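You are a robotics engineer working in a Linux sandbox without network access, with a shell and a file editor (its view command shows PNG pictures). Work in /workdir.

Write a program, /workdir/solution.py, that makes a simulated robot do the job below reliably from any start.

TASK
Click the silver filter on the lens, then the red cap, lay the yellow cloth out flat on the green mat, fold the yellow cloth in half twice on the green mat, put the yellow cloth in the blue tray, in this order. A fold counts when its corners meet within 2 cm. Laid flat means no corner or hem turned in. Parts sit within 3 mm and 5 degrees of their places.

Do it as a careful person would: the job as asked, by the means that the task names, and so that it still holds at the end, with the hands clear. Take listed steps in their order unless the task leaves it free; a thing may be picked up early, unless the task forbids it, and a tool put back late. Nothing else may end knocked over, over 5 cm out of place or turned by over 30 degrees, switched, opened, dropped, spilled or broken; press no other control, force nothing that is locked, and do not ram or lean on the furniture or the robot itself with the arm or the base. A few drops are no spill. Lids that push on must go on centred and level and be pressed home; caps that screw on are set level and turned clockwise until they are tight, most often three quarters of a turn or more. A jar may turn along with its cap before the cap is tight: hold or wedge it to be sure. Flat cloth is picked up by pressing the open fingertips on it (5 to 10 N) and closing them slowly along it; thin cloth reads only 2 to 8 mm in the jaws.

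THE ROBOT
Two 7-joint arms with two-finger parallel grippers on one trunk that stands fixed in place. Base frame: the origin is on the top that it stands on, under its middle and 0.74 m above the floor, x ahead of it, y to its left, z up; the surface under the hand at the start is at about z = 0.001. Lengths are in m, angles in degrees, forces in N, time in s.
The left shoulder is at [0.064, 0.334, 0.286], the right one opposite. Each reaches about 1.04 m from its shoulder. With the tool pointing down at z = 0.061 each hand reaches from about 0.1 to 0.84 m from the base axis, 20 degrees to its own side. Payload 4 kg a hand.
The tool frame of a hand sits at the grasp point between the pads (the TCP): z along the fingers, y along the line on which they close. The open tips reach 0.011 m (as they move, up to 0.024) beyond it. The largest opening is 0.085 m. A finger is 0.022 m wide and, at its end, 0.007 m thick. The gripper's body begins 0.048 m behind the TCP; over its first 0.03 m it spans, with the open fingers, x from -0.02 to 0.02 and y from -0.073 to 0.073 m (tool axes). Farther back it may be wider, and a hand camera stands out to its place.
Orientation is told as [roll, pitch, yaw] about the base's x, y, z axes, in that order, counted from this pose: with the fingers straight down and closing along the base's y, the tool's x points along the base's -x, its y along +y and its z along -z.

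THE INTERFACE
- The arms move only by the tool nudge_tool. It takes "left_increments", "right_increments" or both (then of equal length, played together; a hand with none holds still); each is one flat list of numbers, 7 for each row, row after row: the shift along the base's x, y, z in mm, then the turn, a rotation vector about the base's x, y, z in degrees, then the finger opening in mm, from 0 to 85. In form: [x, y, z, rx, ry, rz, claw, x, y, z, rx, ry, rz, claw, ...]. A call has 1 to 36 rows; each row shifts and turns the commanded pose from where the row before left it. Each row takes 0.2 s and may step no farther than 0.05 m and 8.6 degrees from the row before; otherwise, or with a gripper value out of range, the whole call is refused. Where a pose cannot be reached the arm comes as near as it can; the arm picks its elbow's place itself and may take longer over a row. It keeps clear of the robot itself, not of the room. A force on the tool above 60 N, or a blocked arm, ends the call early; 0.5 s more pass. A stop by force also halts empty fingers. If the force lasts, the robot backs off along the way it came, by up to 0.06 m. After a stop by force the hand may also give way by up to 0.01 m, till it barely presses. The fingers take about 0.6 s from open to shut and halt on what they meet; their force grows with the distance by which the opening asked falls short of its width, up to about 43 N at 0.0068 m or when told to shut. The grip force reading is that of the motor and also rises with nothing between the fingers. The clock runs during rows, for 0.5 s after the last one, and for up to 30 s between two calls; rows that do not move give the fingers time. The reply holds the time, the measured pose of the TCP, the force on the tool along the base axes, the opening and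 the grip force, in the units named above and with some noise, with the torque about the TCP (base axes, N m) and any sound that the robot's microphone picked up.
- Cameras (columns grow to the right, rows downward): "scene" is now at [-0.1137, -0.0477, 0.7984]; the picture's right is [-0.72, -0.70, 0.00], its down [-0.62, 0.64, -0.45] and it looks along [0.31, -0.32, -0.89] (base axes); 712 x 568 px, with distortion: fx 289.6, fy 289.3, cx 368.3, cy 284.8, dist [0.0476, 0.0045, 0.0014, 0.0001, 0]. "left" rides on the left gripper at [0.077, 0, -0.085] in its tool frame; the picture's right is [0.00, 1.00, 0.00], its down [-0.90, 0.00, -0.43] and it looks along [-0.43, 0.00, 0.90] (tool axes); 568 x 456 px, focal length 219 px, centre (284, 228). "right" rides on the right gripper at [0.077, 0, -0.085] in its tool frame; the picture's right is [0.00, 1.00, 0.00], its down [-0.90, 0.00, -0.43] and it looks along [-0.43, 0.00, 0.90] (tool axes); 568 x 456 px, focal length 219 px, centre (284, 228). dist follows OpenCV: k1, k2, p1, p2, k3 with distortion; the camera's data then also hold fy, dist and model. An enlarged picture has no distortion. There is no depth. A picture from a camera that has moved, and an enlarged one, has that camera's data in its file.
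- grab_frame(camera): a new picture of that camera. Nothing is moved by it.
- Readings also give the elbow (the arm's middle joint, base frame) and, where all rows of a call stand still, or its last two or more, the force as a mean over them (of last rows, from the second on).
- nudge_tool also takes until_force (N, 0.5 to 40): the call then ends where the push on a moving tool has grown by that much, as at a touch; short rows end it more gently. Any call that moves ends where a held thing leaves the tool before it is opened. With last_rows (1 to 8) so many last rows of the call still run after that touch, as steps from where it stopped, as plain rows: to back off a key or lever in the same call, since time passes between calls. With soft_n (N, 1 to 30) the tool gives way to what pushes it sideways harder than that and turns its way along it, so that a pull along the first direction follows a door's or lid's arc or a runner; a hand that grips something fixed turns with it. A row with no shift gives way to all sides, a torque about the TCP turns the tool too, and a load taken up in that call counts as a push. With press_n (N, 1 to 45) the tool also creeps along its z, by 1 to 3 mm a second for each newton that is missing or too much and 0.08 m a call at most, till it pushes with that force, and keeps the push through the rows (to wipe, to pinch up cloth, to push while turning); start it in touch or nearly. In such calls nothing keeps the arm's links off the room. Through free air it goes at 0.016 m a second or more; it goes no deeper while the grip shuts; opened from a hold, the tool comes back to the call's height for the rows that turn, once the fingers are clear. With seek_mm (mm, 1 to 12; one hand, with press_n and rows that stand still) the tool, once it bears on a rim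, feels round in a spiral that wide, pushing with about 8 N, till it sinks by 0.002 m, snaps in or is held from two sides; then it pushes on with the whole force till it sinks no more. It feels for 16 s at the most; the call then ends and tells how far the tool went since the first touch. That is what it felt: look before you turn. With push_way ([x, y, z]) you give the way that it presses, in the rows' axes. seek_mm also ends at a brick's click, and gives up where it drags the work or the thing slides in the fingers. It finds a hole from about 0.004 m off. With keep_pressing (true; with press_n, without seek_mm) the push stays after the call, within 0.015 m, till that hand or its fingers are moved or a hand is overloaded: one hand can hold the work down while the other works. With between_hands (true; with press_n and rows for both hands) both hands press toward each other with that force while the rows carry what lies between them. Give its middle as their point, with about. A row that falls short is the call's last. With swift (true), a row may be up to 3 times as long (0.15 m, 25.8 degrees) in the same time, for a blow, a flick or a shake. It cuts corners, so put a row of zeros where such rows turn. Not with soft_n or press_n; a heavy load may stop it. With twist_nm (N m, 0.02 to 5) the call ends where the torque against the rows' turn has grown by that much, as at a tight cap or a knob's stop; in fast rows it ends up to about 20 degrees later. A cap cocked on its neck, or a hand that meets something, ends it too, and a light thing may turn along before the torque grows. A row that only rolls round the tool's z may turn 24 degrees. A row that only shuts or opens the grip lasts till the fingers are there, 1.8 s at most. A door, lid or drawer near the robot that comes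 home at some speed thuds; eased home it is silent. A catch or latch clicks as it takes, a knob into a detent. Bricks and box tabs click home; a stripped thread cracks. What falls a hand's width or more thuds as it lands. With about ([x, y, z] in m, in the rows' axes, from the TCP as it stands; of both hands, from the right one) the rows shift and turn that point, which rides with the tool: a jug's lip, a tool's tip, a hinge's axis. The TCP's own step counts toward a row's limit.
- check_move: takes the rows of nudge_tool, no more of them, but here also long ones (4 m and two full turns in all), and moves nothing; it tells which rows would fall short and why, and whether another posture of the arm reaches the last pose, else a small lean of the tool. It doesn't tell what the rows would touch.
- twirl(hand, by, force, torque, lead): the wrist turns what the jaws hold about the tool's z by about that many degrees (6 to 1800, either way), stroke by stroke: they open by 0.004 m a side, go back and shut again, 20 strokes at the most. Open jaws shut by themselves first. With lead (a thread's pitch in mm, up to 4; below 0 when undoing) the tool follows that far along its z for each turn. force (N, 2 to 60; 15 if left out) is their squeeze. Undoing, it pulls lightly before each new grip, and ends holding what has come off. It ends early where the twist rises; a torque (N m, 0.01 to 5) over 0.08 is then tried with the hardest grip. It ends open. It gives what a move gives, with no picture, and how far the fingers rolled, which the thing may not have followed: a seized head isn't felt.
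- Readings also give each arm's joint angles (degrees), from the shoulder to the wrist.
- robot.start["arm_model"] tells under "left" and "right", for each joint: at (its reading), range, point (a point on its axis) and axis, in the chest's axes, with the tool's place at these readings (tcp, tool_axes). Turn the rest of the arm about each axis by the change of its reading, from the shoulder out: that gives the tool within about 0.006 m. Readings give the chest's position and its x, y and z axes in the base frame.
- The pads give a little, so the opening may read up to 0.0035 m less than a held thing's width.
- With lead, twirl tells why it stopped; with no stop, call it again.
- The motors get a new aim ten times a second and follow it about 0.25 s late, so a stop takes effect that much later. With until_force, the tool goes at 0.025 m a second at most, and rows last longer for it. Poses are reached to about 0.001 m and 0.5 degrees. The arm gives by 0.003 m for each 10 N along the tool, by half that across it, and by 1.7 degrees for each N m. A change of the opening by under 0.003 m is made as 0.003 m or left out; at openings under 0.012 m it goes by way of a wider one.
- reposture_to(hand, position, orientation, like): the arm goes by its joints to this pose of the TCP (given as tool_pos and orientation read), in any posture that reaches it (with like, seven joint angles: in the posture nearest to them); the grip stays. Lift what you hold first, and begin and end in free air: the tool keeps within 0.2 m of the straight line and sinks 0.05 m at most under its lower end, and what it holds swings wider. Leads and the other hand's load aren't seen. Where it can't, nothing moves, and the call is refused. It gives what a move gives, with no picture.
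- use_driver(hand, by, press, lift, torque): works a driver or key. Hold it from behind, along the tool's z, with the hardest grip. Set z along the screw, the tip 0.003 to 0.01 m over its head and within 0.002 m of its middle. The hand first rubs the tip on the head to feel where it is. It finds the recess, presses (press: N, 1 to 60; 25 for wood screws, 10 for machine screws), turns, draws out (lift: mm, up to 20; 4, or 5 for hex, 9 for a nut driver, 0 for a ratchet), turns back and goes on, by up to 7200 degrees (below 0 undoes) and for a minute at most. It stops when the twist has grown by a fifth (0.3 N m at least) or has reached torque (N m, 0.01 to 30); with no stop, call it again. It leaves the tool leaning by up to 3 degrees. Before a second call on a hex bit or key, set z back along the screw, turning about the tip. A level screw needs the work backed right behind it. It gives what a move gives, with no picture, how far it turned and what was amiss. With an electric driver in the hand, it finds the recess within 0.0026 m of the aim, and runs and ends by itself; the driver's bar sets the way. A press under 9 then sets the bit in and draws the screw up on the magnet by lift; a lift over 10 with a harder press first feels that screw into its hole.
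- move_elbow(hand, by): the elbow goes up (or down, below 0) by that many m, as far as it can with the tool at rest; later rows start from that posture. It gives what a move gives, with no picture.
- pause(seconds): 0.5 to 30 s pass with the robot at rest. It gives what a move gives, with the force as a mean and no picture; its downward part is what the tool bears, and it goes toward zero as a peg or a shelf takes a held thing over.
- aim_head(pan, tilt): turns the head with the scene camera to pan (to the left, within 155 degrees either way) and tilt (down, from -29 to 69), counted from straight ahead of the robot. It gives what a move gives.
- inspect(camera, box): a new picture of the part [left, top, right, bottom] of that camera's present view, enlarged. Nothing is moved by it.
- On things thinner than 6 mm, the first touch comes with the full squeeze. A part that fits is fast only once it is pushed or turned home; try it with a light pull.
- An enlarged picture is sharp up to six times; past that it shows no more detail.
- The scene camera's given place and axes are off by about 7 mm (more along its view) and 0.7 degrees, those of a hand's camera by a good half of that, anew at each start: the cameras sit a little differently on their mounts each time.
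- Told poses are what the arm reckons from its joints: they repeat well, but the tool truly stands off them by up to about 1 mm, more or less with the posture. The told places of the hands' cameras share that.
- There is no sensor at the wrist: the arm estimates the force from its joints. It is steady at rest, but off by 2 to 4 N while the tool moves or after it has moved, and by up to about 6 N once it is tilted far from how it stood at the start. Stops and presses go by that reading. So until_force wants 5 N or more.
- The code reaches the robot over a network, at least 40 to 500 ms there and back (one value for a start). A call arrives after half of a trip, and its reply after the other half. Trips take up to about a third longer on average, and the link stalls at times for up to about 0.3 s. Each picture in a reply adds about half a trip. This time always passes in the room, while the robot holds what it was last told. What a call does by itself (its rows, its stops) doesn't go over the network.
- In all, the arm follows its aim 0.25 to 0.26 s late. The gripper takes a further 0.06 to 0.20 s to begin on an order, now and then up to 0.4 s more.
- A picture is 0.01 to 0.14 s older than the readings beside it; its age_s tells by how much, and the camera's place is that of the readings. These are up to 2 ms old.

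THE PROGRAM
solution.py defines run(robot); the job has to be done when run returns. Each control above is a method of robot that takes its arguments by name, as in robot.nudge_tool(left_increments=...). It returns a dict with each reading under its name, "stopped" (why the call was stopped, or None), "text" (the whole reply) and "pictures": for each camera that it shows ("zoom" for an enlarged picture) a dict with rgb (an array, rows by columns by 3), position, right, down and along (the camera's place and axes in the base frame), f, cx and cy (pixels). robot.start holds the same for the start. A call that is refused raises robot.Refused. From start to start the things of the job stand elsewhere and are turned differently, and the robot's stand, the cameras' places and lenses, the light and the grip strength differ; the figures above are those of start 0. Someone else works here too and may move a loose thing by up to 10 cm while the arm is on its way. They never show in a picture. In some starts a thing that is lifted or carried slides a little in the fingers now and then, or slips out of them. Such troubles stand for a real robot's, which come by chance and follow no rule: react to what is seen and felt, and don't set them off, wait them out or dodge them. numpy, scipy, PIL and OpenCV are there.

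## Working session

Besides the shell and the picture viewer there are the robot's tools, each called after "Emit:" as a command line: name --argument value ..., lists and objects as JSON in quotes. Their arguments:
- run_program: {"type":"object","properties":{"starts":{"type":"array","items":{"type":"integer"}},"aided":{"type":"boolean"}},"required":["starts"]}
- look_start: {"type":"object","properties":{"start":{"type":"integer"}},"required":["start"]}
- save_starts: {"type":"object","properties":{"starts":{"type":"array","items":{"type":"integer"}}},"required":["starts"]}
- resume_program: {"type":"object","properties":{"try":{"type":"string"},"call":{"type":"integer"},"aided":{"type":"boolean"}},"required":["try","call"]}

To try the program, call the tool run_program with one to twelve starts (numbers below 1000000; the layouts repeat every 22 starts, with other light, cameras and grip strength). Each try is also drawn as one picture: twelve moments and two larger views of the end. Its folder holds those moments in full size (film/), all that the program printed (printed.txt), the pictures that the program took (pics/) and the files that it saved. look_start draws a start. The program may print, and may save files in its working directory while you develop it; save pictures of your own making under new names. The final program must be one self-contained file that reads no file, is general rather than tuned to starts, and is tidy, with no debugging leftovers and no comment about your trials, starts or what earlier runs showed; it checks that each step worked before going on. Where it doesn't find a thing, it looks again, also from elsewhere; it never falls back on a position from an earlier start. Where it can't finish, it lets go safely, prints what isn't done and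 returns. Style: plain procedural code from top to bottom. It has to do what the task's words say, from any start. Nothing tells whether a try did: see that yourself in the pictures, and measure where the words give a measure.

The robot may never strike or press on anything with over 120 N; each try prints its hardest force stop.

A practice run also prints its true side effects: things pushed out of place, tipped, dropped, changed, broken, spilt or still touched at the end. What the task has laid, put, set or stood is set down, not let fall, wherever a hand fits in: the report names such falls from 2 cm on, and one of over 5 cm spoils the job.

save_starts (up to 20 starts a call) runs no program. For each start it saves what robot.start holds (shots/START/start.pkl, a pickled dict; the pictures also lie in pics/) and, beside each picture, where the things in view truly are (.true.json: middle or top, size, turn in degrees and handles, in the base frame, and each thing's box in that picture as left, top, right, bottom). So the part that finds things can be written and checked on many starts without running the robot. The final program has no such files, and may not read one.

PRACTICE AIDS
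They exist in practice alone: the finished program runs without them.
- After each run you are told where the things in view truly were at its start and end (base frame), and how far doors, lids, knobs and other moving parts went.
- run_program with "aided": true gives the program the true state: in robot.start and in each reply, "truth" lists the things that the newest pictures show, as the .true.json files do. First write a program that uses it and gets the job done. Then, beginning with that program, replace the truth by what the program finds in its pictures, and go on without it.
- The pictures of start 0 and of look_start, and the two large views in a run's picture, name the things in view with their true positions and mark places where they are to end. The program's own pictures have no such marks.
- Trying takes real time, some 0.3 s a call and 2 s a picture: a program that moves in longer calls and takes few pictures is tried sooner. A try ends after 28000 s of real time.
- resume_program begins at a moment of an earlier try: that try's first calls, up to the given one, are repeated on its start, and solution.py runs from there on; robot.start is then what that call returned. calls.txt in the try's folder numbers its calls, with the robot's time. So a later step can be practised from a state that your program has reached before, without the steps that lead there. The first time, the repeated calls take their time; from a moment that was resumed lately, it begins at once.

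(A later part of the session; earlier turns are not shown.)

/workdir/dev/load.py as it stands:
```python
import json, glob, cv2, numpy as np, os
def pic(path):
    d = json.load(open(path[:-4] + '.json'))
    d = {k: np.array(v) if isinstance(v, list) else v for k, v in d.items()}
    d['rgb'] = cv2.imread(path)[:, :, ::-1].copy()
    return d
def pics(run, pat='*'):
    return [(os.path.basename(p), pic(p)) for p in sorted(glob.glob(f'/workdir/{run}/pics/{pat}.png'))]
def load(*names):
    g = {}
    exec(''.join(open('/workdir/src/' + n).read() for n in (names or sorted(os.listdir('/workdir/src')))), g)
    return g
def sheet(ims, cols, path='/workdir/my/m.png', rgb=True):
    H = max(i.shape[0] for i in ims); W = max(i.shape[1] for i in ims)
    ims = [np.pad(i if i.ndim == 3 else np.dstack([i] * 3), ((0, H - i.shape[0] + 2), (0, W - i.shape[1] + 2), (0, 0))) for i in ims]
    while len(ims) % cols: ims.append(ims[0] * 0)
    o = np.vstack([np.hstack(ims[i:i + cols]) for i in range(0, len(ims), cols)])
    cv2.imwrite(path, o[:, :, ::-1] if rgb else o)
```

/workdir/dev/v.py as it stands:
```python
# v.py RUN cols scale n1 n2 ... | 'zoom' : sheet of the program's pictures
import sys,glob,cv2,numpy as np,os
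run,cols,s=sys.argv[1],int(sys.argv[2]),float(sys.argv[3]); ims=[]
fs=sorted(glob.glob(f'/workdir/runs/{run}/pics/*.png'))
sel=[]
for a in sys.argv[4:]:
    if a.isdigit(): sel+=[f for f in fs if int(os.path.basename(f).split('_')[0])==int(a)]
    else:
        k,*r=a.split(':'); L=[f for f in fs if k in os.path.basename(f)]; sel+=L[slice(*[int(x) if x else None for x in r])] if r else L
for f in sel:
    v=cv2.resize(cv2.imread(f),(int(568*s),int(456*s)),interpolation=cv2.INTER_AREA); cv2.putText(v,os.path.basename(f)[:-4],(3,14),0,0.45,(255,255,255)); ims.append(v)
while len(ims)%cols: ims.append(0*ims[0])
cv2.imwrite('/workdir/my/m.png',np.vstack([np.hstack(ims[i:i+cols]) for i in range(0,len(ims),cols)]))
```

Emit:
resume_program --try "108_start6" --call 96 --aided true

```text
start 6: the program ran to its end; ended at 469 s after 83 calls; force stops 0; side effects: none; picture: runs/109_start6/film.png
truly, at the start (base frame, m): zoom lens middle [0.15, -0.025, 0.033], turned -154.0 degrees; silver filter middle [0.165, -0.125, 0.011], turned -53.0 degrees; red cap middle [0.01, -0.111, 0.007], turned 166.0 degrees; yellow cloth middle [0.193, -0.4, 0.012], its own corners [[0.049, -0.47, 0.015], [0.188, -0.614, 0.003], [0.277, -0.311, 0.003], [0.269, -0.208, 0.011]], 43% lying open; green mat top [0.228, -0.43, 0.002], turned 90.0 degrees; lens tray top [0.104, -0.839, 0.004], turned -91.0 degrees; white stock carton middle [0.558, -0.6, 0.038], turned -84.0 degrees; dusting brush middle [0.549, -0.481, 0.004], turned -65.0 degrees; white stock carton middle [0.57, -0.678, 0.038], turned -93.0 degrees; dust blower middle [0.568, -0.37, 0.063], turned 90.0 degrees; white stock carton middle [0.558, -0.756, 0.038], turned -88.0 degrees; white stock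 carton middle [0.563, -0.24, 0.03], turned -86.0 degrees; white stock carton middle [0.57, -0.834, 0.038], turned -99.0 degrees
truly, at the end (base frame, m): zoom lens middle [0.15, -0.025, 0.033], turned -154.0 degrees; silver filter middle [0.165, -0.125, 0.011], turned -53.0 degrees; red cap middle [0.01, -0.111, 0.007], turned 166.0 degrees; yellow cloth middle [0.375, -0.293, 0.007], its own corners [[0.459, -0.371, 0.003], [0.456, -0.372, 0.004], [0.466, -0.379, 0.005], [0.463, -0.38, 0.007]], 28% lying open; green mat top [0.228, -0.43, 0.002], turned 90.0 degrees; lens tray top [0.104, -0.839, 0.004], turned -91.0 degrees; wiring chart middle [0.517, 0.315, 0.133], turned -90.0 degrees; dust blower middle [0.568, -0.37, 0.063], turned 90.0 degrees; dusting brush middle [0.549, -0.481, 0.004], turned -65.0 degrees; white stock carton middle [0.558, -0.6, 0.038], turned -84.0 degrees; white stock carton middle [0.563, -0.24, 0.03], turned -86.0 degrees; blue patch plug middle [0.138, 0.095, 0.008], turned -25.0 degrees; green patch plug middle [0.103, 0.12, 0.008], turned -25.0 degrees
strip    0,0,3 1,4,5 -344,-6,4 -352,-2,3 | hand  [853, 55]
pinched  0,0,3 1,4,5 -304,-4,12 -300,1,3 | hand -300,121,4 -290,20,3 [64, 72]
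up       0,0,3 -1,4,5 -175,-10,214 -163,-2,201 | hand -165,115,217 -158,14,210 [43, 72]
landed   0,0,3 0,4,5 -72,0,15 -65,8,8 | hand -61,125,14 -57,23,13 [43, 72]
released 0,0,3 0,3,5 6,-3,14 -11,8,35 | hand -7,128,74 -2,26,76 [304, 299]
stroked  0,0,3 1,3,4 9,-7,6 17,0,5 | hand -48,131,32 [847, 299]
patted   0,0,3 1,3,4 9,-7,6 17,0,5 | hand -34,131,55 [67, 299]
stroked  0,0,3 0,3,4 8,-7,6 14,0,6 | hand -50,160,32 [853, 299]
patted   0,0,3 0,3,4 8,-7,6 14,0,6 | hand -36,161,55 [67, 299]
stroked  0,0,3 1,3,4 8,-6,6 10,-3,7 | hand -44,40,32 [853, 299]
patted   0,0,3 1,3,4 8,-6,6 11,-3,6 | hand -30,40,55 [55, 299]
stroked  0,0,3 1,3,4 8,-7,6 9,-4,7 | hand -42,11,32 [853, 299]
patted   0,0,3 1,3,4 8,-6,5 9,-4,7 | hand -27,11,55 [61, 299]
long     0,0,3 1,3,4 8,-7,5 9,-4,7 | hand -19,11,46 [61, 299]
later    0,0,3 1,3,4 8,-7,5 9,-4,7 | hand -19,11,46 [61, 299]
square   0,0,3 1,3,4 8,-7,5 9,-4,7 | hand  [853, 299]
```

Emit:
resume_program --try "108_start10" --call 96 --aided true

```text
start 10: the program ran to its end; ended at 475 s after 84 calls; force stops 0; side effects: none; picture: runs/110_start10/film.png
truly, at the start (base frame, m): zoom lens middle [0.255, -0.07, 0.033], turned -179.0 degrees; silver filter middle [0.011, -0.098, 0.012], turned 156.0 degrees; red cap middle [0.167, 0.002, 0.007], turned 136.0 degrees; yellow cloth middle [0.239, -0.358, 0.012], its own corners [[0.098, -0.435, 0.015], [0.244, -0.572, 0.003], [0.32, -0.267, 0.003], [0.307, -0.163, 0.01]], 43% lying open; green mat top [0.228, -0.38, 0.002], turned 90.0 degrees; lens tray top [0.137, -0.777, 0.004], turned -89.0 degrees; white stock carton middle [0.558, -0.55, 0.038], turned -84.0 degrees; dusting brush middle [0.549, -0.431, 0.004], turned -65.0 degrees; dust blower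 middle [0.568, -0.32, 0.063], turned 90.0 degrees; white stock carton middle [0.57, -0.628, 0.038], turned -93.0 degrees; white stock carton middle [0.558, -0.706, 0.038], turned -88.0 degrees; white stock carton middle [0.563, -0.19, 0.03], turned -86.0 degrees; white stock carton middle [0.57, -0.784, 0.038], turned -99.0 degrees
truly, at the end (base frame, m): zoom lens middle [0.255, -0.07, 0.033], turned -179.0 degrees; silver filter middle [0.011, -0.098, 0.012], turned 156.0 degrees; red cap middle [0.167, 0.002, 0.007], turned 136.0 degrees; yellow cloth middle [0.383, -0.253, 0.007], its own corners [[0.469, -0.336, 0.003], [0.469, -0.337, 0.005], [0.471, -0.332, 0.015], [0.463, -0.334, 0.015]], 26% lying open; green mat top [0.228, -0.38, 0.002], turned 90.0 degrees; lens tray top [0.137, -0.777, 0.004], turned -89.0 degrees; wiring chart middle [0.517, 0.365, 0.133], turned -90.0 degrees; dust blower middle [0.568, -0.32, 0.063], turned 90.0 degrees; dusting brush middle [0.549, -0.431, 0.004], turned -65.0 degrees; blue patch plug middle [0.138, 0.145, 0.008], turned -25.0 degrees; white stock carton middle [0.558, -0.55, 0.038], turned -84.0 degrees; green patch plug middle [0.103, 0.17, 0.008], turned -25.0 degrees; white stock carton middle [0.563, -0.19, 0.03], turned -86.0 degrees
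strip    0,0,3 1,-1,4 -345,-5,3 -350,1,3 | hand  [851, 67]
pinched  0,0,3 0,0,5 -294,-7,17 -297,-1,3 | hand -302,120,5 -292,17,3 [64, 112]
up       0,0,3 -1,0,5 -164,-11,223 -163,-2,209 | hand -167,116,216 -161,14,212 [61, 38]
landed   0,0,3 1,1,5 -61,-1,24 -59,7,10 | hand -60,127,13 -58,24,13 [38, 38]
released 0,0,3 1,0,5 -11,-1,22 -8,7,24 | hand -4,129,75 -2,25,75 [294, 301]
stroked  0,0,3 1,0,5 -8,-1,21 -2,9,23 | hand -47,128,27 [294, 851]
patted   0,0,3 1,0,5 -9,-1,21 -2,10,24 | hand -32,130,55 [294, 51]
stroked  0,0,3 1,0,5 -5,-1,17 2,12,17 | hand -49,159,28 [294, 848]
patted   0,0,3 1,0,5 -5,-1,18 2,12,17 | hand -34,160,55 [294, 61]
stroked  0,0,3 1,0,5 -5,-1,17 -1,9,15 | hand -45,45,31 [851, 61]
patted   0,0,3 1,0,5 -5,-1,17 -1,9,15 | hand -31,43,55 [51, 61]
stroked  0,0,3 1,0,5 -4,-2,15 -3,4,16 | hand -43,15,31 [851, 61]
patted   0,0,3 1,-1,5 -4,-2,15 -2,4,15 | hand -29,15,55 [67, 61]
long     0,0,3 1,0,5 -4,-2,15 -2,5,15 | hand -21,16,45 [67, 61]
later    0,0,3 1,0,5 -4,-2,15 -2,5,15 | hand -21,16,45 [67, 61]
square   0,0,3 1,0,5 -4,-2,15 -2,5,15 | hand  [851, 61]
```

```bash
cd /workdir; ls -ld --time-style=full-iso runs/109* runs/110*; stat -c '%w %y %n' runs/109*/* runs/110*/* | cut -c12-20,48-56,72-
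```

```text
drwxr-xr-x 4 agent agent 4096 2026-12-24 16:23:31.838674829 +0000 runs/109_start6
drwxr-xr-x 4 agent agent 4096 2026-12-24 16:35:47.610641787 +0000 runs/110_start10
16:23:31.00:00:00. runs/109_start6/calls.txt
16:23:31.16:23:31. runs/109_start6/film
16:23:31.00:00:00. runs/109_start6/film.png
16:17:43.16:23:16. runs/109_start6/pics
16:11:59.16:23:16. runs/109_start6/printed.txt
16:11:59.16:11:59. runs/109_start6/solution.py
16:35:47.00:00:00. runs/110_start10/calls.txt
16:35:47.16:35:47. runs/110_start10/film
16:35:47.00:00:00. runs/110_start10/film.png
16:30:14.16:35:31. runs/110_start10/pics
16:23:55.16:35:31. runs/110_start10/printed.txt
16:23:54.16:23:54. runs/110_start10/solution.py
```

```bash
cd /workdir; python3 dev/v.py 109_start6 5 0.55 zoom:0:2 zoom:8:16; cp my/m.png my/a.png; python3 dev/v.py 110_start10 5 0.55 zoom:0:2 zoom:8:16; python3 -c "
import cv2,numpy as np
cv2.imwrite('my/m.png',np.vstack([cv2.imread('my/a.png'),cv2.imread('my/m.png')]))"
```

```text
(no output)
```

View /workdir/my/m.png

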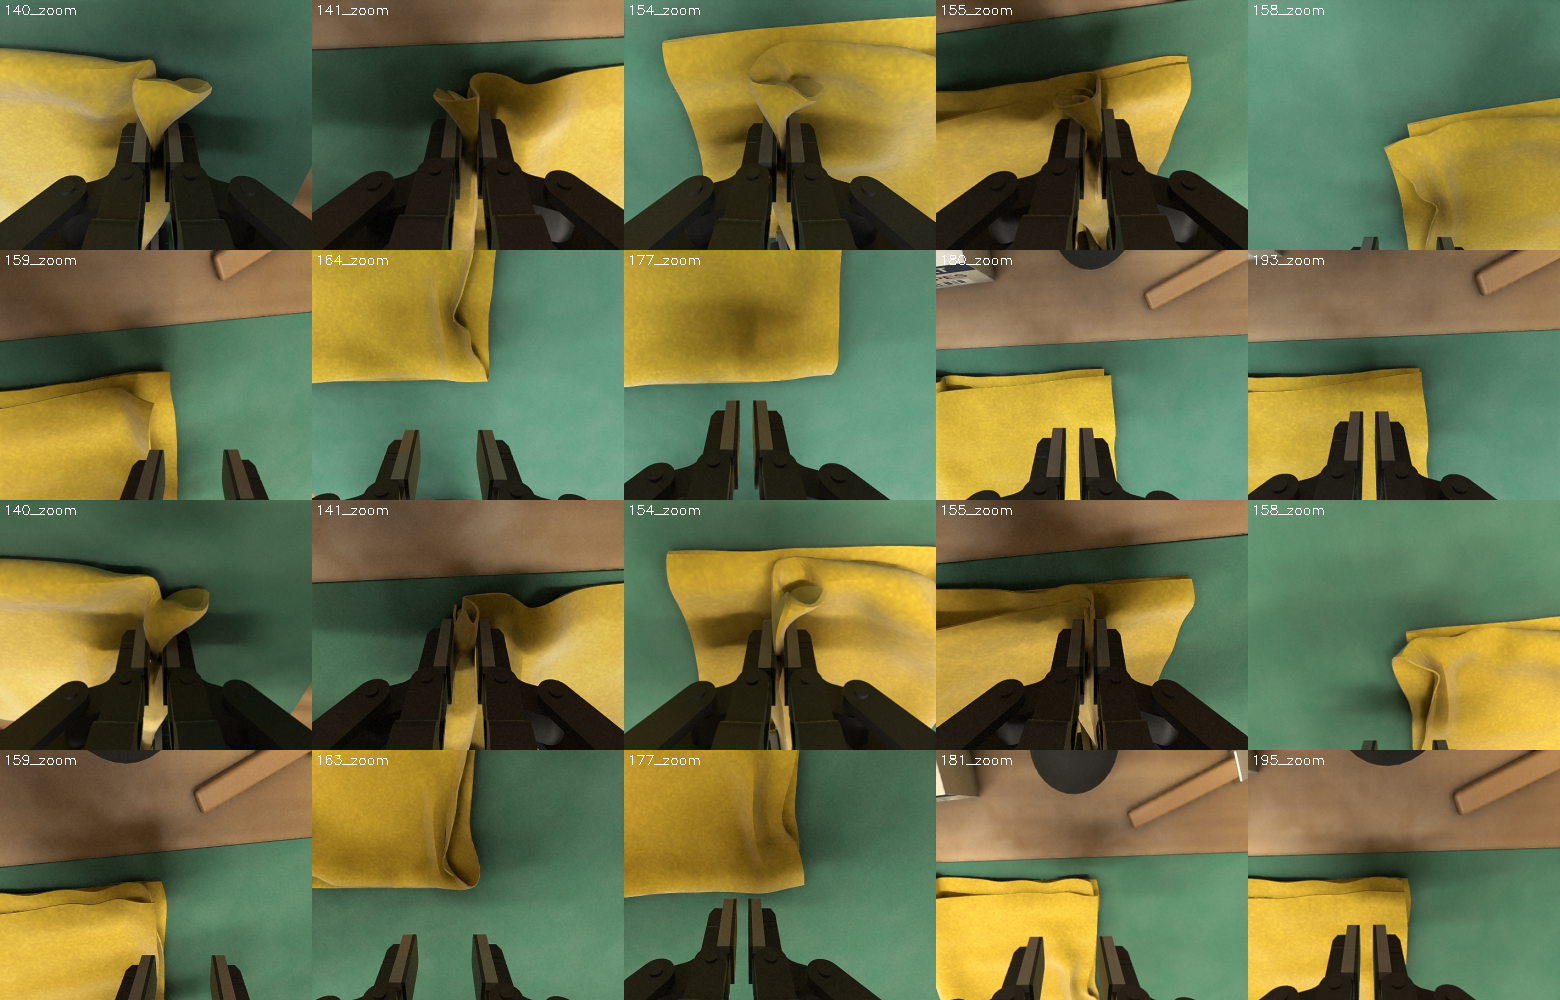

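```bash
cd /workdir; python3 dev/t7.py 9 0.36 108_start13 108_start0:0:6 108_start12:0:3 108_start4:0:5 108_start21:0:4 108_start1:4:9 108_start8:4:8; for s in 0 12; do grep -v see_corner runs/108_start$s/log.txt | sed -n 2,7p | cut -c1-260; done; grep -A3 "#82\|#53" runs/108_start21/log.txt | cut -c1-300
```

```text
  75 see_cloth #24 (a0.441,[350,134,315,203],(0.43,[[76,-447,14],[157,-630,3],[346,-377,3],[374,-277,10]]))
    draw_open [(115,-458,88,1,21),(338,-302,122,0,0)] ff miss ['right'] [24, 37]
   ! 119.0 ['stopped in row 3 (right hand): the held thing left the tool; the commanded pose is now the measured one']
  TROUBLE 119 the cloth has slipped from the fingers [([0.115,-0.458,0.034,87,-3,19],0.0003,0.1),([0.337,-0.301,0.029,122,0,1],0.0031,43.1)]
  142 see_cloth #46 (a0.423,[101,354,125,375],(0.42,[[98,-432,4],[156,-627,3],[347,-377,3],[377,-283,5]]))
    draw_open [(162,-591,37,0,0),(346,-359,85,-1,-12)] hf [27, 68]
  73 see_cloth #24 (a0.432,[204,341,138,312],(0.43,[[101,-431,15],[237,-579,3],[334,-279,3],[328,-175,11]]))
    draw_open [(141,-425,105,-6,23),(291,-201,125,0,0)] ff [28, 36]
   ! 103.6 ['stopped in row 4 (right hand): the held thing left the tool; the commanded pose is now the measured one']
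  TROUBLE 104 the cloth has slipped from the fingers [([0.134,-0.433,0.08,105,-10,14],0.0,28.9),([0.297,-0.196,0.08,124,0,0],0.0032,6.5)]
   ! 104.2 ['stopped in row 1 (right hand): the held thing left the tool; the commanded pose is now the measured one']
  125 see_cloth #43 (a0.452,[219,366,115,304],(0.45,[[97,-385,6],[226,-564,3],[332,-275,3],[355,-163,10]]))
  172 see_cloth #53 (a0.812,[198,352,347,335],(0.78,[[102,151,21],[438,81,4],[280,-227,3],[104,-181,13]]))
    draw_open [(275,-197,191,0,0),(404,60,73,0,0)] fh miss ['right'] miss ['right'] miss ['right']   TROUBLE 222 the fingers did not catch the cloth [([0.276,-0.197,0.021,191,0,0],0.044,0.1),([0.407,0.059,0.003,73,-2,1],0.0027,5.8)]
  247 see_cloth #82 (a0.811,[217,343,337,340],(0.79,[[101,159,6],[437,78,7],[306,-238,3],[103,-183,10]]))
    lay_out [(293,-202,243,0,0),(395,59,76,0,0)]  [25, 35]
  315 see_cloth #107 (a1.018,[345,353,346,349],(0.98,[[73,183,7],[419,168,5],[411,-175,3],[65,-165,4]]))
    draw_open [(380,-153,268,0,0),(383,143,88,0,0)] hh [35, 53]
```

View /workdir/my/m.png

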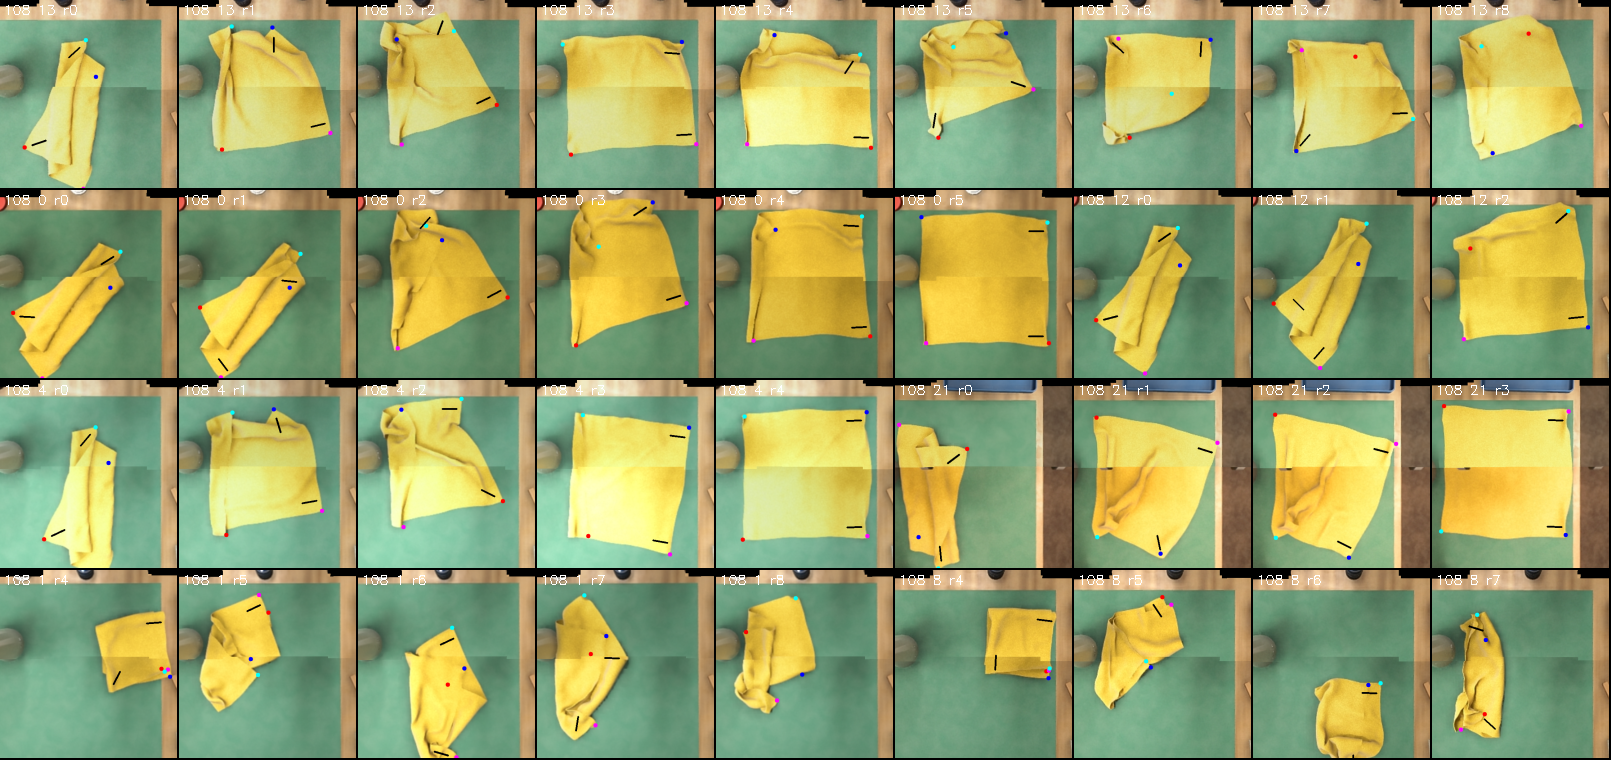

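```bash
cd /workdir; wc -l src/*.py; cat dev/mk.sh; cat src/a_motion.py src/b_camera.py
```

```text
  182 src/a_motion.py
  182 src/b_camera.py
  328 src/c_parts.py
  173 src/d_cloth_vision.py
  433 src/e_cloth.py
   67 src/f_main.py
 1365 total
#!/bin/bash
# mk.sh [experiment [run whose state is embedded]] : builds solution.py
cd /workdir
if [ -z "$1" ]; then cat src/*.py > solution.py; else cat src/*.py dev/dbg.py dev/$1.py > solution.py; fi
if [ -n "$2" ]; then python3 -c "
import zlib,base64,glob
print('STATE =', base64.b64encode(zlib.compress(open(glob.glob('runs/$2/**/state.pkl', recursive=True)[0],'rb').read())))" >> solution.py; fi
if [ -n "$3" ]; then echo "$3" >> solution.py; fi
python3 -m py_compile solution.py
"""Click the filter and the cap on the lens, lay the cloth flat, fold it twice and put it in the tray.

A hand's pose is [x, y, z, yaw, lean x, lean y]: the place of the shut fingertips, the turn about the
vertical (0: closing along y) and the way that the fingers lean from straight down, in degrees.
"""
from itertools import permutations, product

import cv2
import numpy as np
from scipy.optimize import least_squares
from scipy.spatial import cKDTree
from scipy.spatial.transform import Rotation

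HANDS = ('right', 'left')
FOOT = {'right': np.array([0.06, -0.33]), 'left': np.array([0.06, 0.33])}
SHOULDER_Z, UPPER_ARM, FOREARM, WRIST_TO_TIP, TCP_TO_TIP = 0.286, 0.421, 0.314, 0.334, 0.024
DOWN = np.diag([-1.0, 1.0, -1.0])
UP = np.array([0.0, 0.0, 1.0])

robot = None
readings = {}
opening = {}


class Trouble(Exception):
    """A step went wrong."""


# ---------------------------------------------------------------- geometry

def unit(degrees):
    return np.array([np.cos(np.radians(degrees)), np.sin(np.radians(degrees))])


def heading(v):
    return float(np.degrees(np.arctan2(v[1], v[0])))


def length(v):
    return float(np.linalg.norm(v))


def direction(v):
    return np.asarray(v, float) / max(length(v), 1e-9)


def wrapped(degrees):
    return (degrees + 180) % 360 - 180


def other(hand):
    return HANDS[1 - HANDS.index(hand)]


def tool_axes(pose):
    lean, spin = (cv2.Rodrigues(np.radians(turn))[0] for turn in ([pose[5], -pose[4], 0.0], [0.0, 0.0, pose[3]]))
    return lean @ spin @ DOWN


def shifted(pose, xy=(0, 0), z=0.0):
    return pose + [xy[0], xy[1], z, 0, 0, 0]


def at_height(pose, z):
    return shifted(pose, z=z - pose[2])


def tip_shortfall(width):
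    """How much higher the fingertips stand at this opening (mm) than when shut, in m."""
    return 0.057 * (0.9947 - np.sqrt(1 - ((width / 2 - 5.86) / 57) ** 2))


# ---------------------------------------------------------------- the arms

def arm_points(hand, pose):
    """Shoulder, elbow and wrist for this pose with the elbow up, and by how much it overtaxes the joints."""
    fingers = tool_axes(pose)[:, 2]
    shoulder = np.array([*FOOT[hand], SHOULDER_Z])
    wrist = pose[:3] - WRIST_TO_TIP * fingers
    span = length(wrist - shoulder)
    along = (wrist - shoulder) / span
    reach = np.clip((UPPER_ARM ** 2 - FOREARM ** 2 + span ** 2) / (2 * span), 0, UPPER_ARM)
    elbow = shoulder + reach * along + np.sqrt(UPPER_ARM ** 2 - reach ** 2) * direction(UP - along[2] * along)
    bend = np.degrees(np.arccos(np.clip(direction(wrist - elbow) @ fingers, -1, 1)))
    spin = pose[3] - heading(along)
    excess = np.maximum([(0.254 - span) / 0.004, (span - 0.71) / 0.002, (bend - 108) / 2,
                         (0.17 - length((wrist - shoulder)[:2])) / 0.005, (abs(spin - 180) - 170) / 1.5], 0)
    return shoulder, elbow, wrist, excess


def azimuth(hand, pose):
    return heading(pose[:2] - WRIST_TO_TIP * tool_axes(pose)[:2, 2] - FOOT[hand])


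def wound(hand, pose):
    """The same pose with its yaw counted within the travel of the last joint."""
    pose = np.array(pose, float)
    pose[3] -= 360 * np.floor((pose[3] - azimuth(hand, pose)) / 360)
    return pose


def where(hand):
    axes = Rotation.from_euler('xyz', readings[hand + '_orientation'], degrees=True).as_matrix() @ DOWN
    fingers = axes[:, 2]
    lean = direction(fingers[:2]) * np.degrees(np.arccos(np.clip(-fingers[2], -1, 1)))
    pose = np.array([*(np.array(readings[hand + '_tool_pos']) + TCP_TO_TIP * fingers), 0, *lean])
    spin = tool_axes(pose).T @ axes
    last_joint = readings[hand + '_joint angles'][6] * (1 if hand == 'right' else -1)
    about = azimuth(hand, pose) + 180 + last_joint
    pose[3] = about + wrapped(heading([spin[1, 1], spin[0, 1]]) - about)
    return pose


def note(reply):
    readings.update(reply)
    return reply


def rows_through(ways, step, turn=8.0):
    """Rows that take the hands in step through their lists of poses; a seventh number sets the opening."""
    last = {hand: where(hand) for hand in ways}
    grip = dict(opening)
    rows = {hand: [] for hand in ways}
    for goals in zip(*ways.values()):
        count = 1
        for hand, goal in zip(ways, goals):
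            change = goal[:6] - last[hand]
            swing = np.hypot(change[3], 1.2 * length(change[4:]))
            count = max(count, np.ceil(length(change[:3]) / step), np.ceil(swing / turn))
        for hand, goal in zip(ways, goals):
            grip[hand] = goal[6] if len(goal) > 6 else grip[hand]
            poses = np.linspace(last[hand], goal[:6], int(count) + 1)
            for a, b in zip(poses, poses[1:]):
                before, after = tool_axes(a), tool_axes(b)
                shift = b[:3] - a[:3] - TCP_TO_TIP * (after - before)[:, 2]
                spin = Rotation.from_matrix(after @ before.T).as_rotvec(degrees=True)
                rows[hand].append([*(1000 * shift), *spin, grip[hand]])
            last[hand] = goal[:6]
    return rows


def increments(rows, first=0):
    return {hand + '_increments': [float(v) for row in rows[hand][first:first + 36] for v in row] for hand in rows}


def play(rows, **options):
    """Runs the rows; tells whether they all ran."""
    for first in range(0, len(next(iter(rows.values()))), 36):
        reply = note(robot.nudge_tool(**increments(rows, first), **options))
        for hand in rows:
            opening[hand] = rows[hand][first:first + 36][-1][6]
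        if reply['stopped'] or 'out of reach' in reply['text']:
            return False
    return True


def move(ways, step=0.04, **options):
    return play(rows_through(ways, step), **options)


def gripping(pose, width):
    return np.append(pose[:6], width)


def elbow_up_joints(hand, pose):
    shoulder, elbow, wrist, _ = arm_points(hand, pose)
    turn = azimuth(hand, pose)
    upper, fore, fingers = (np.degrees(np.arctan2(v[:2] @ unit(turn), v[2])) % 360
                            for v in (elbow - shoulder, wrist - elbow, tool_axes(pose)[:, 2]))
    sign = 1 if hand == 'right' else -1
    spin = np.clip(pose[3] - turn - 180, -172, 172)
    return [float(v) for v in (sign * turn, wrapped(upper), 0, wrapped(fore - upper), 0, fingers - fore, sign * spin)]


def swing(hand, pose):
    """Through free air to the pose, with the elbow up."""
    axes = tool_axes(pose)
    note(robot.reposture_to(hand=hand, position=[float(v) for v in pose[:3] - TCP_TO_TIP * axes[:, 2]],
                            orientation=[float(v) for v in Rotation.from_matrix(axes @ DOWN).as_euler('xyz', True)],
                            like=elbow_up_joints(hand, pose)))
    if length(readings[hand + '_elbow'] - arm_points(hand, pose)[1]) > 0.08:
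        note(robot.move_elbow(hand=hand, by=0.3))


# ---------------------------------------------------------------- cameras

MAT_Z = 0.002
mounts = {name: np.zeros(6) for name in ('scene',) + HANDS}


def picture(name, aim=None, zoom=1.0):
    """A new picture of a camera, enlarged round the point `aim` if one is given."""
    if aim is None:
        return dict(robot.grab_frame(camera=name)['pictures'][name], name=name)
    pose = where(name)
    axes = tool_axes(pose)
    x, y, z = axes.T @ (np.asarray(aim) - pose[:3]) + [-0.077, 0, 0.085 + TCP_TO_TIP]
    size = np.array([568, 456])
    middle = size / 2 + 219 * np.array([y, -0.9 * x - 0.43 * z]) / max(0.9 * z - 0.43 * x, 0.01)
    corner = np.clip(middle - size / zoom / 2, 0, size - size / zoom)
    box = [int(v) for v in (*corner, *(corner + size / zoom))]
    return dict(robot.inspect(camera=name, box=box)['pictures']['zoom'], name=name)


def camera_pose(pic, mount=None):
    """Place and axes of the camera, corrected for how it really sits on its mount."""
    mount = mounts[pic['name']] if mount is None else mount
    axes = np.column_stack([pic['right'], pic['down'], pic['along']])
    return pic['position'] + axes @ mount[:3], axes @ Rotation.from_rotvec(mount[3:]).as_matrix()


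def radial_stretch(pic, flat):
    k1, k2 = pic.get('dist', (0, 0))[:2]
    r2 = np.sum(flat ** 2, axis=-1, keepdims=True)
    return 1 + k1 * r2 + k2 * r2 ** 2


def to_pixels(pic, points):
    place, axes = camera_pose(pic)
    seen = (np.asarray(points) - place) @ axes
    flat = np.clip(seen[..., :2] / np.maximum(seen[..., 2:], 1e-3), -3, 3)
    return flat * radial_stretch(pic, flat) * pic['f'] + [pic['cx'], pic['cy']] - 0.5


def to_plane(pic, pixels, z, mount=None):
    """Where the rays of these pixels meet the level plane at height z."""
    bent = (np.asarray(pixels) + 0.5 - [pic['cx'], pic['cy']]) / pic['f']
    flat = bent
    for _ in range(5 if 'dist' in pic else 0):
        flat = bent / radial_stretch(pic, flat)
    place, axes = camera_pose(pic, mount)
    rays = flat @ axes[:, :2].T + axes[:, 2]
    return place[:2] + rays[..., :2] * (z - place[2]) / np.minimum(rays[..., 2:], -1e-3)


def sample(pic, points, image=None):
    """Colours (or another image's values) at a grid of points; black where the picture ends."""
    pixels = to_pixels(pic, points).astype(np.float32)
    return cv2.remap(pic['rgb'] if image is None else image, pixels[..., 0], pixels[..., 1], cv2.INTER_LINEAR)


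def in_view(pic, points):
    """Whether the points lie in the picture, clear of the camera's own open gripper."""
    pixels = to_pixels(pic, points)
    inside = np.all((pixels > 1) & (pixels < np.array(pic['rgb'].shape[1::-1]) - 2), axis=-1)
    sideways, downward = np.moveaxis((pixels - [pic['cx'], pic['cy']]) / pic['f'], -1, 0)
    return inside & ((pic['name'] == 'scene') | (downward < np.where(np.abs(sideways) < 0.34, 0.66, 0.15)))


def grid(middle, half, cell, z):
    """Points of a level square; a cell's [column, row] counts along [x, y]."""
    steps = np.arange(-round(half / cell), round(half / cell) + 1) * cell
    x, y = np.meshgrid(middle[0] + steps, middle[1] + steps)
    return np.dstack([x, y, np.full_like(x, z)])


def channels(rgb):
    return [channel.astype(np.float32) + 1 for channel in np.moveaxis(rgb, -1, 0)]


def is_green(rgb):
    r, g, b = channels(rgb)
    return (g > 1.12 * r) & (g > 1.04 * b) & (g > 35)


def is_yellow(rgb):
    r, g, b = channels(rgb)
    glaring = (g > 215) & (r > 0.88 * g) & (g - b > 0.8 * (r - b)) & (b < 0.82 * g)
    return glaring | (2 * g - r - b > 0.2 * g) & (r > 0.93 * g) & (b < 0.66 * g) & (g > 25)


def is_blue(rgb):
    r, g, b = channels(rgb)
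    return (b > 1.45 * r) & (b > 1.15 * g) & (b > 35)


def is_red(rgb):
    r, g, b = channels(rgb)
    return (r > 1.6 * g) & (g < 1.28 * b) & (r > 90)


def is_wood(rgb):
    r, g, b = channels(rgb)
    return (r > 1.1 * g) & (r < 1.6 * g) & (g > 1.12 * b) & (2 * g - r - b < 0.18 * g) & (r > 70)


def is_bare(rgb):
    return is_wood(rgb) | is_green(rgb) | is_yellow(rgb)


def cleaned(mask, size):
    return cv2.morphologyEx(mask.astype(np.uint8), cv2.MORPH_OPEN, np.ones((size, size), np.uint8))


def largest_part(mask):
    count, labels, stats, _ = cv2.connectedComponentsWithStats(mask)
    return (labels == 1 + np.argmax(stats[1:, cv2.CC_STAT_AREA])).astype(np.uint8) if count > 1 else mask


# ---------------------------------------------------------------- mat, tray and the cameras' mounts

def rectangle_around(points):
    """The smallest rectangle round the points: [x, y, turn within 45 degrees, length along x, along y]."""
    (x, y), (a, b), turn = cv2.minAreaRect(np.float32(points))
    quarters = round(turn / 90)
    return np.array([x, y, turn - 90 * quarters, *((b, a) if quarters % 2 else (a, b))])


def outside(rectangle, points):
    """How far the points lie outside the rectangle; negative inside."""
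    offset = np.asarray(points) - rectangle[:2]
    along = np.abs(offset @ unit(rectangle[2])) - rectangle[3] / 2
    across = np.abs(offset @ unit(rectangle[2] + 90)) - rectangle[4] / 2
    return np.maximum(along, across)


def rough_mat(pics):
    points = grid((0.25, 0), 1.0, 0.004, MAT_Z)
    views = [sample(pic, points) for pic in pics]
    green = cleaned(np.any([is_green(view) for view in views], axis=0), 7)
    yellow = cleaned(np.any([is_yellow(view) for view in views], axis=0), 7)
    green &= largest_part(cv2.dilate(green | yellow, np.ones((9, 9), np.uint8)))
    return rectangle_around(points[green > 0][:, :2]) if green.sum() > 4000 else None


def mat_edge_pixels(pic):
    """Pixels, to a fraction, at which the green of the mat meets the wood."""
    rgb = cv2.GaussianBlur(pic['rgb'], (0, 0), 0.8)
    r, g, b = channels(rgb)
    greenness = g - r
    green, wood = cleaned(is_green(rgb), 3) > 0, cleaned(is_wood(rgb), 3) > 0
    found = []
    for step in ((0, 1), (0, -1), (1, 0), (-1, 0)):
        def ahead(image, count):
            return np.roll(image, (-count * step[0], -count * step[1]), axis=(0, 1))
        level = (ahead(greenness, -3) + ahead(greenness, 4)) / 2
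        here, there = greenness - level, ahead(greenness, 1) - level
        edge = ahead(green, -3) & ahead(wood, 4) & (here >= 0) & (there < 0)
        rows, columns = np.nonzero(edge[5:-5, 5:-5])
        part = (here / np.maximum(here - there, 1e-3))[rows + 5, columns + 5]
        found.append(np.column_stack([columns + 5 + step[1] * part, rows + 5 + step[0] * part]))
    return np.vstack(found)[::3]


def calibrate(pics, mat):
    """Finds the mounts, and the mat, for which all pictures agree on the mat's edges."""
    edges = [mat_edge_pixels(pic) for pic in pics]
    spread = np.concatenate([[0.007] * 3 + [0.012] * 3] + [[0.004] * 3 + [0.007] * 3] * 2)

    def misses(values, pic, pixels):
        mount = values[5:].reshape(3, 6)[list(mounts).index(pic['name'])]
        return outside(values[:5], to_plane(pic, pixels, MAT_Z, mount))

    values = np.concatenate([mat, *mounts.values()])
    for gate in (0.04, 0.012, 0.003):
        kept = [(pic, edge[np.abs(misses(values, pic, edge)) < gate]) for pic, edge in zip(pics, edges)]

        def errors(values):
            edge_errors = [misses(values, pic, edge) * (0.3 if 'dist' in pic else 1) for pic, edge in kept]
            return np.concatenate(edge_errors + [0.001 * values[5:] / spread])
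        scale = np.concatenate([[0.005, 0.005, 1, 0.005, 0.005], spread])
        values = least_squares(errors, values, loss='soft_l1', f_scale=gate / 4, x_scale=scale, max_nfev=15).x
    mounts.update(zip(mounts, values[5:].reshape(3, 6)))
    return values[:5]
```

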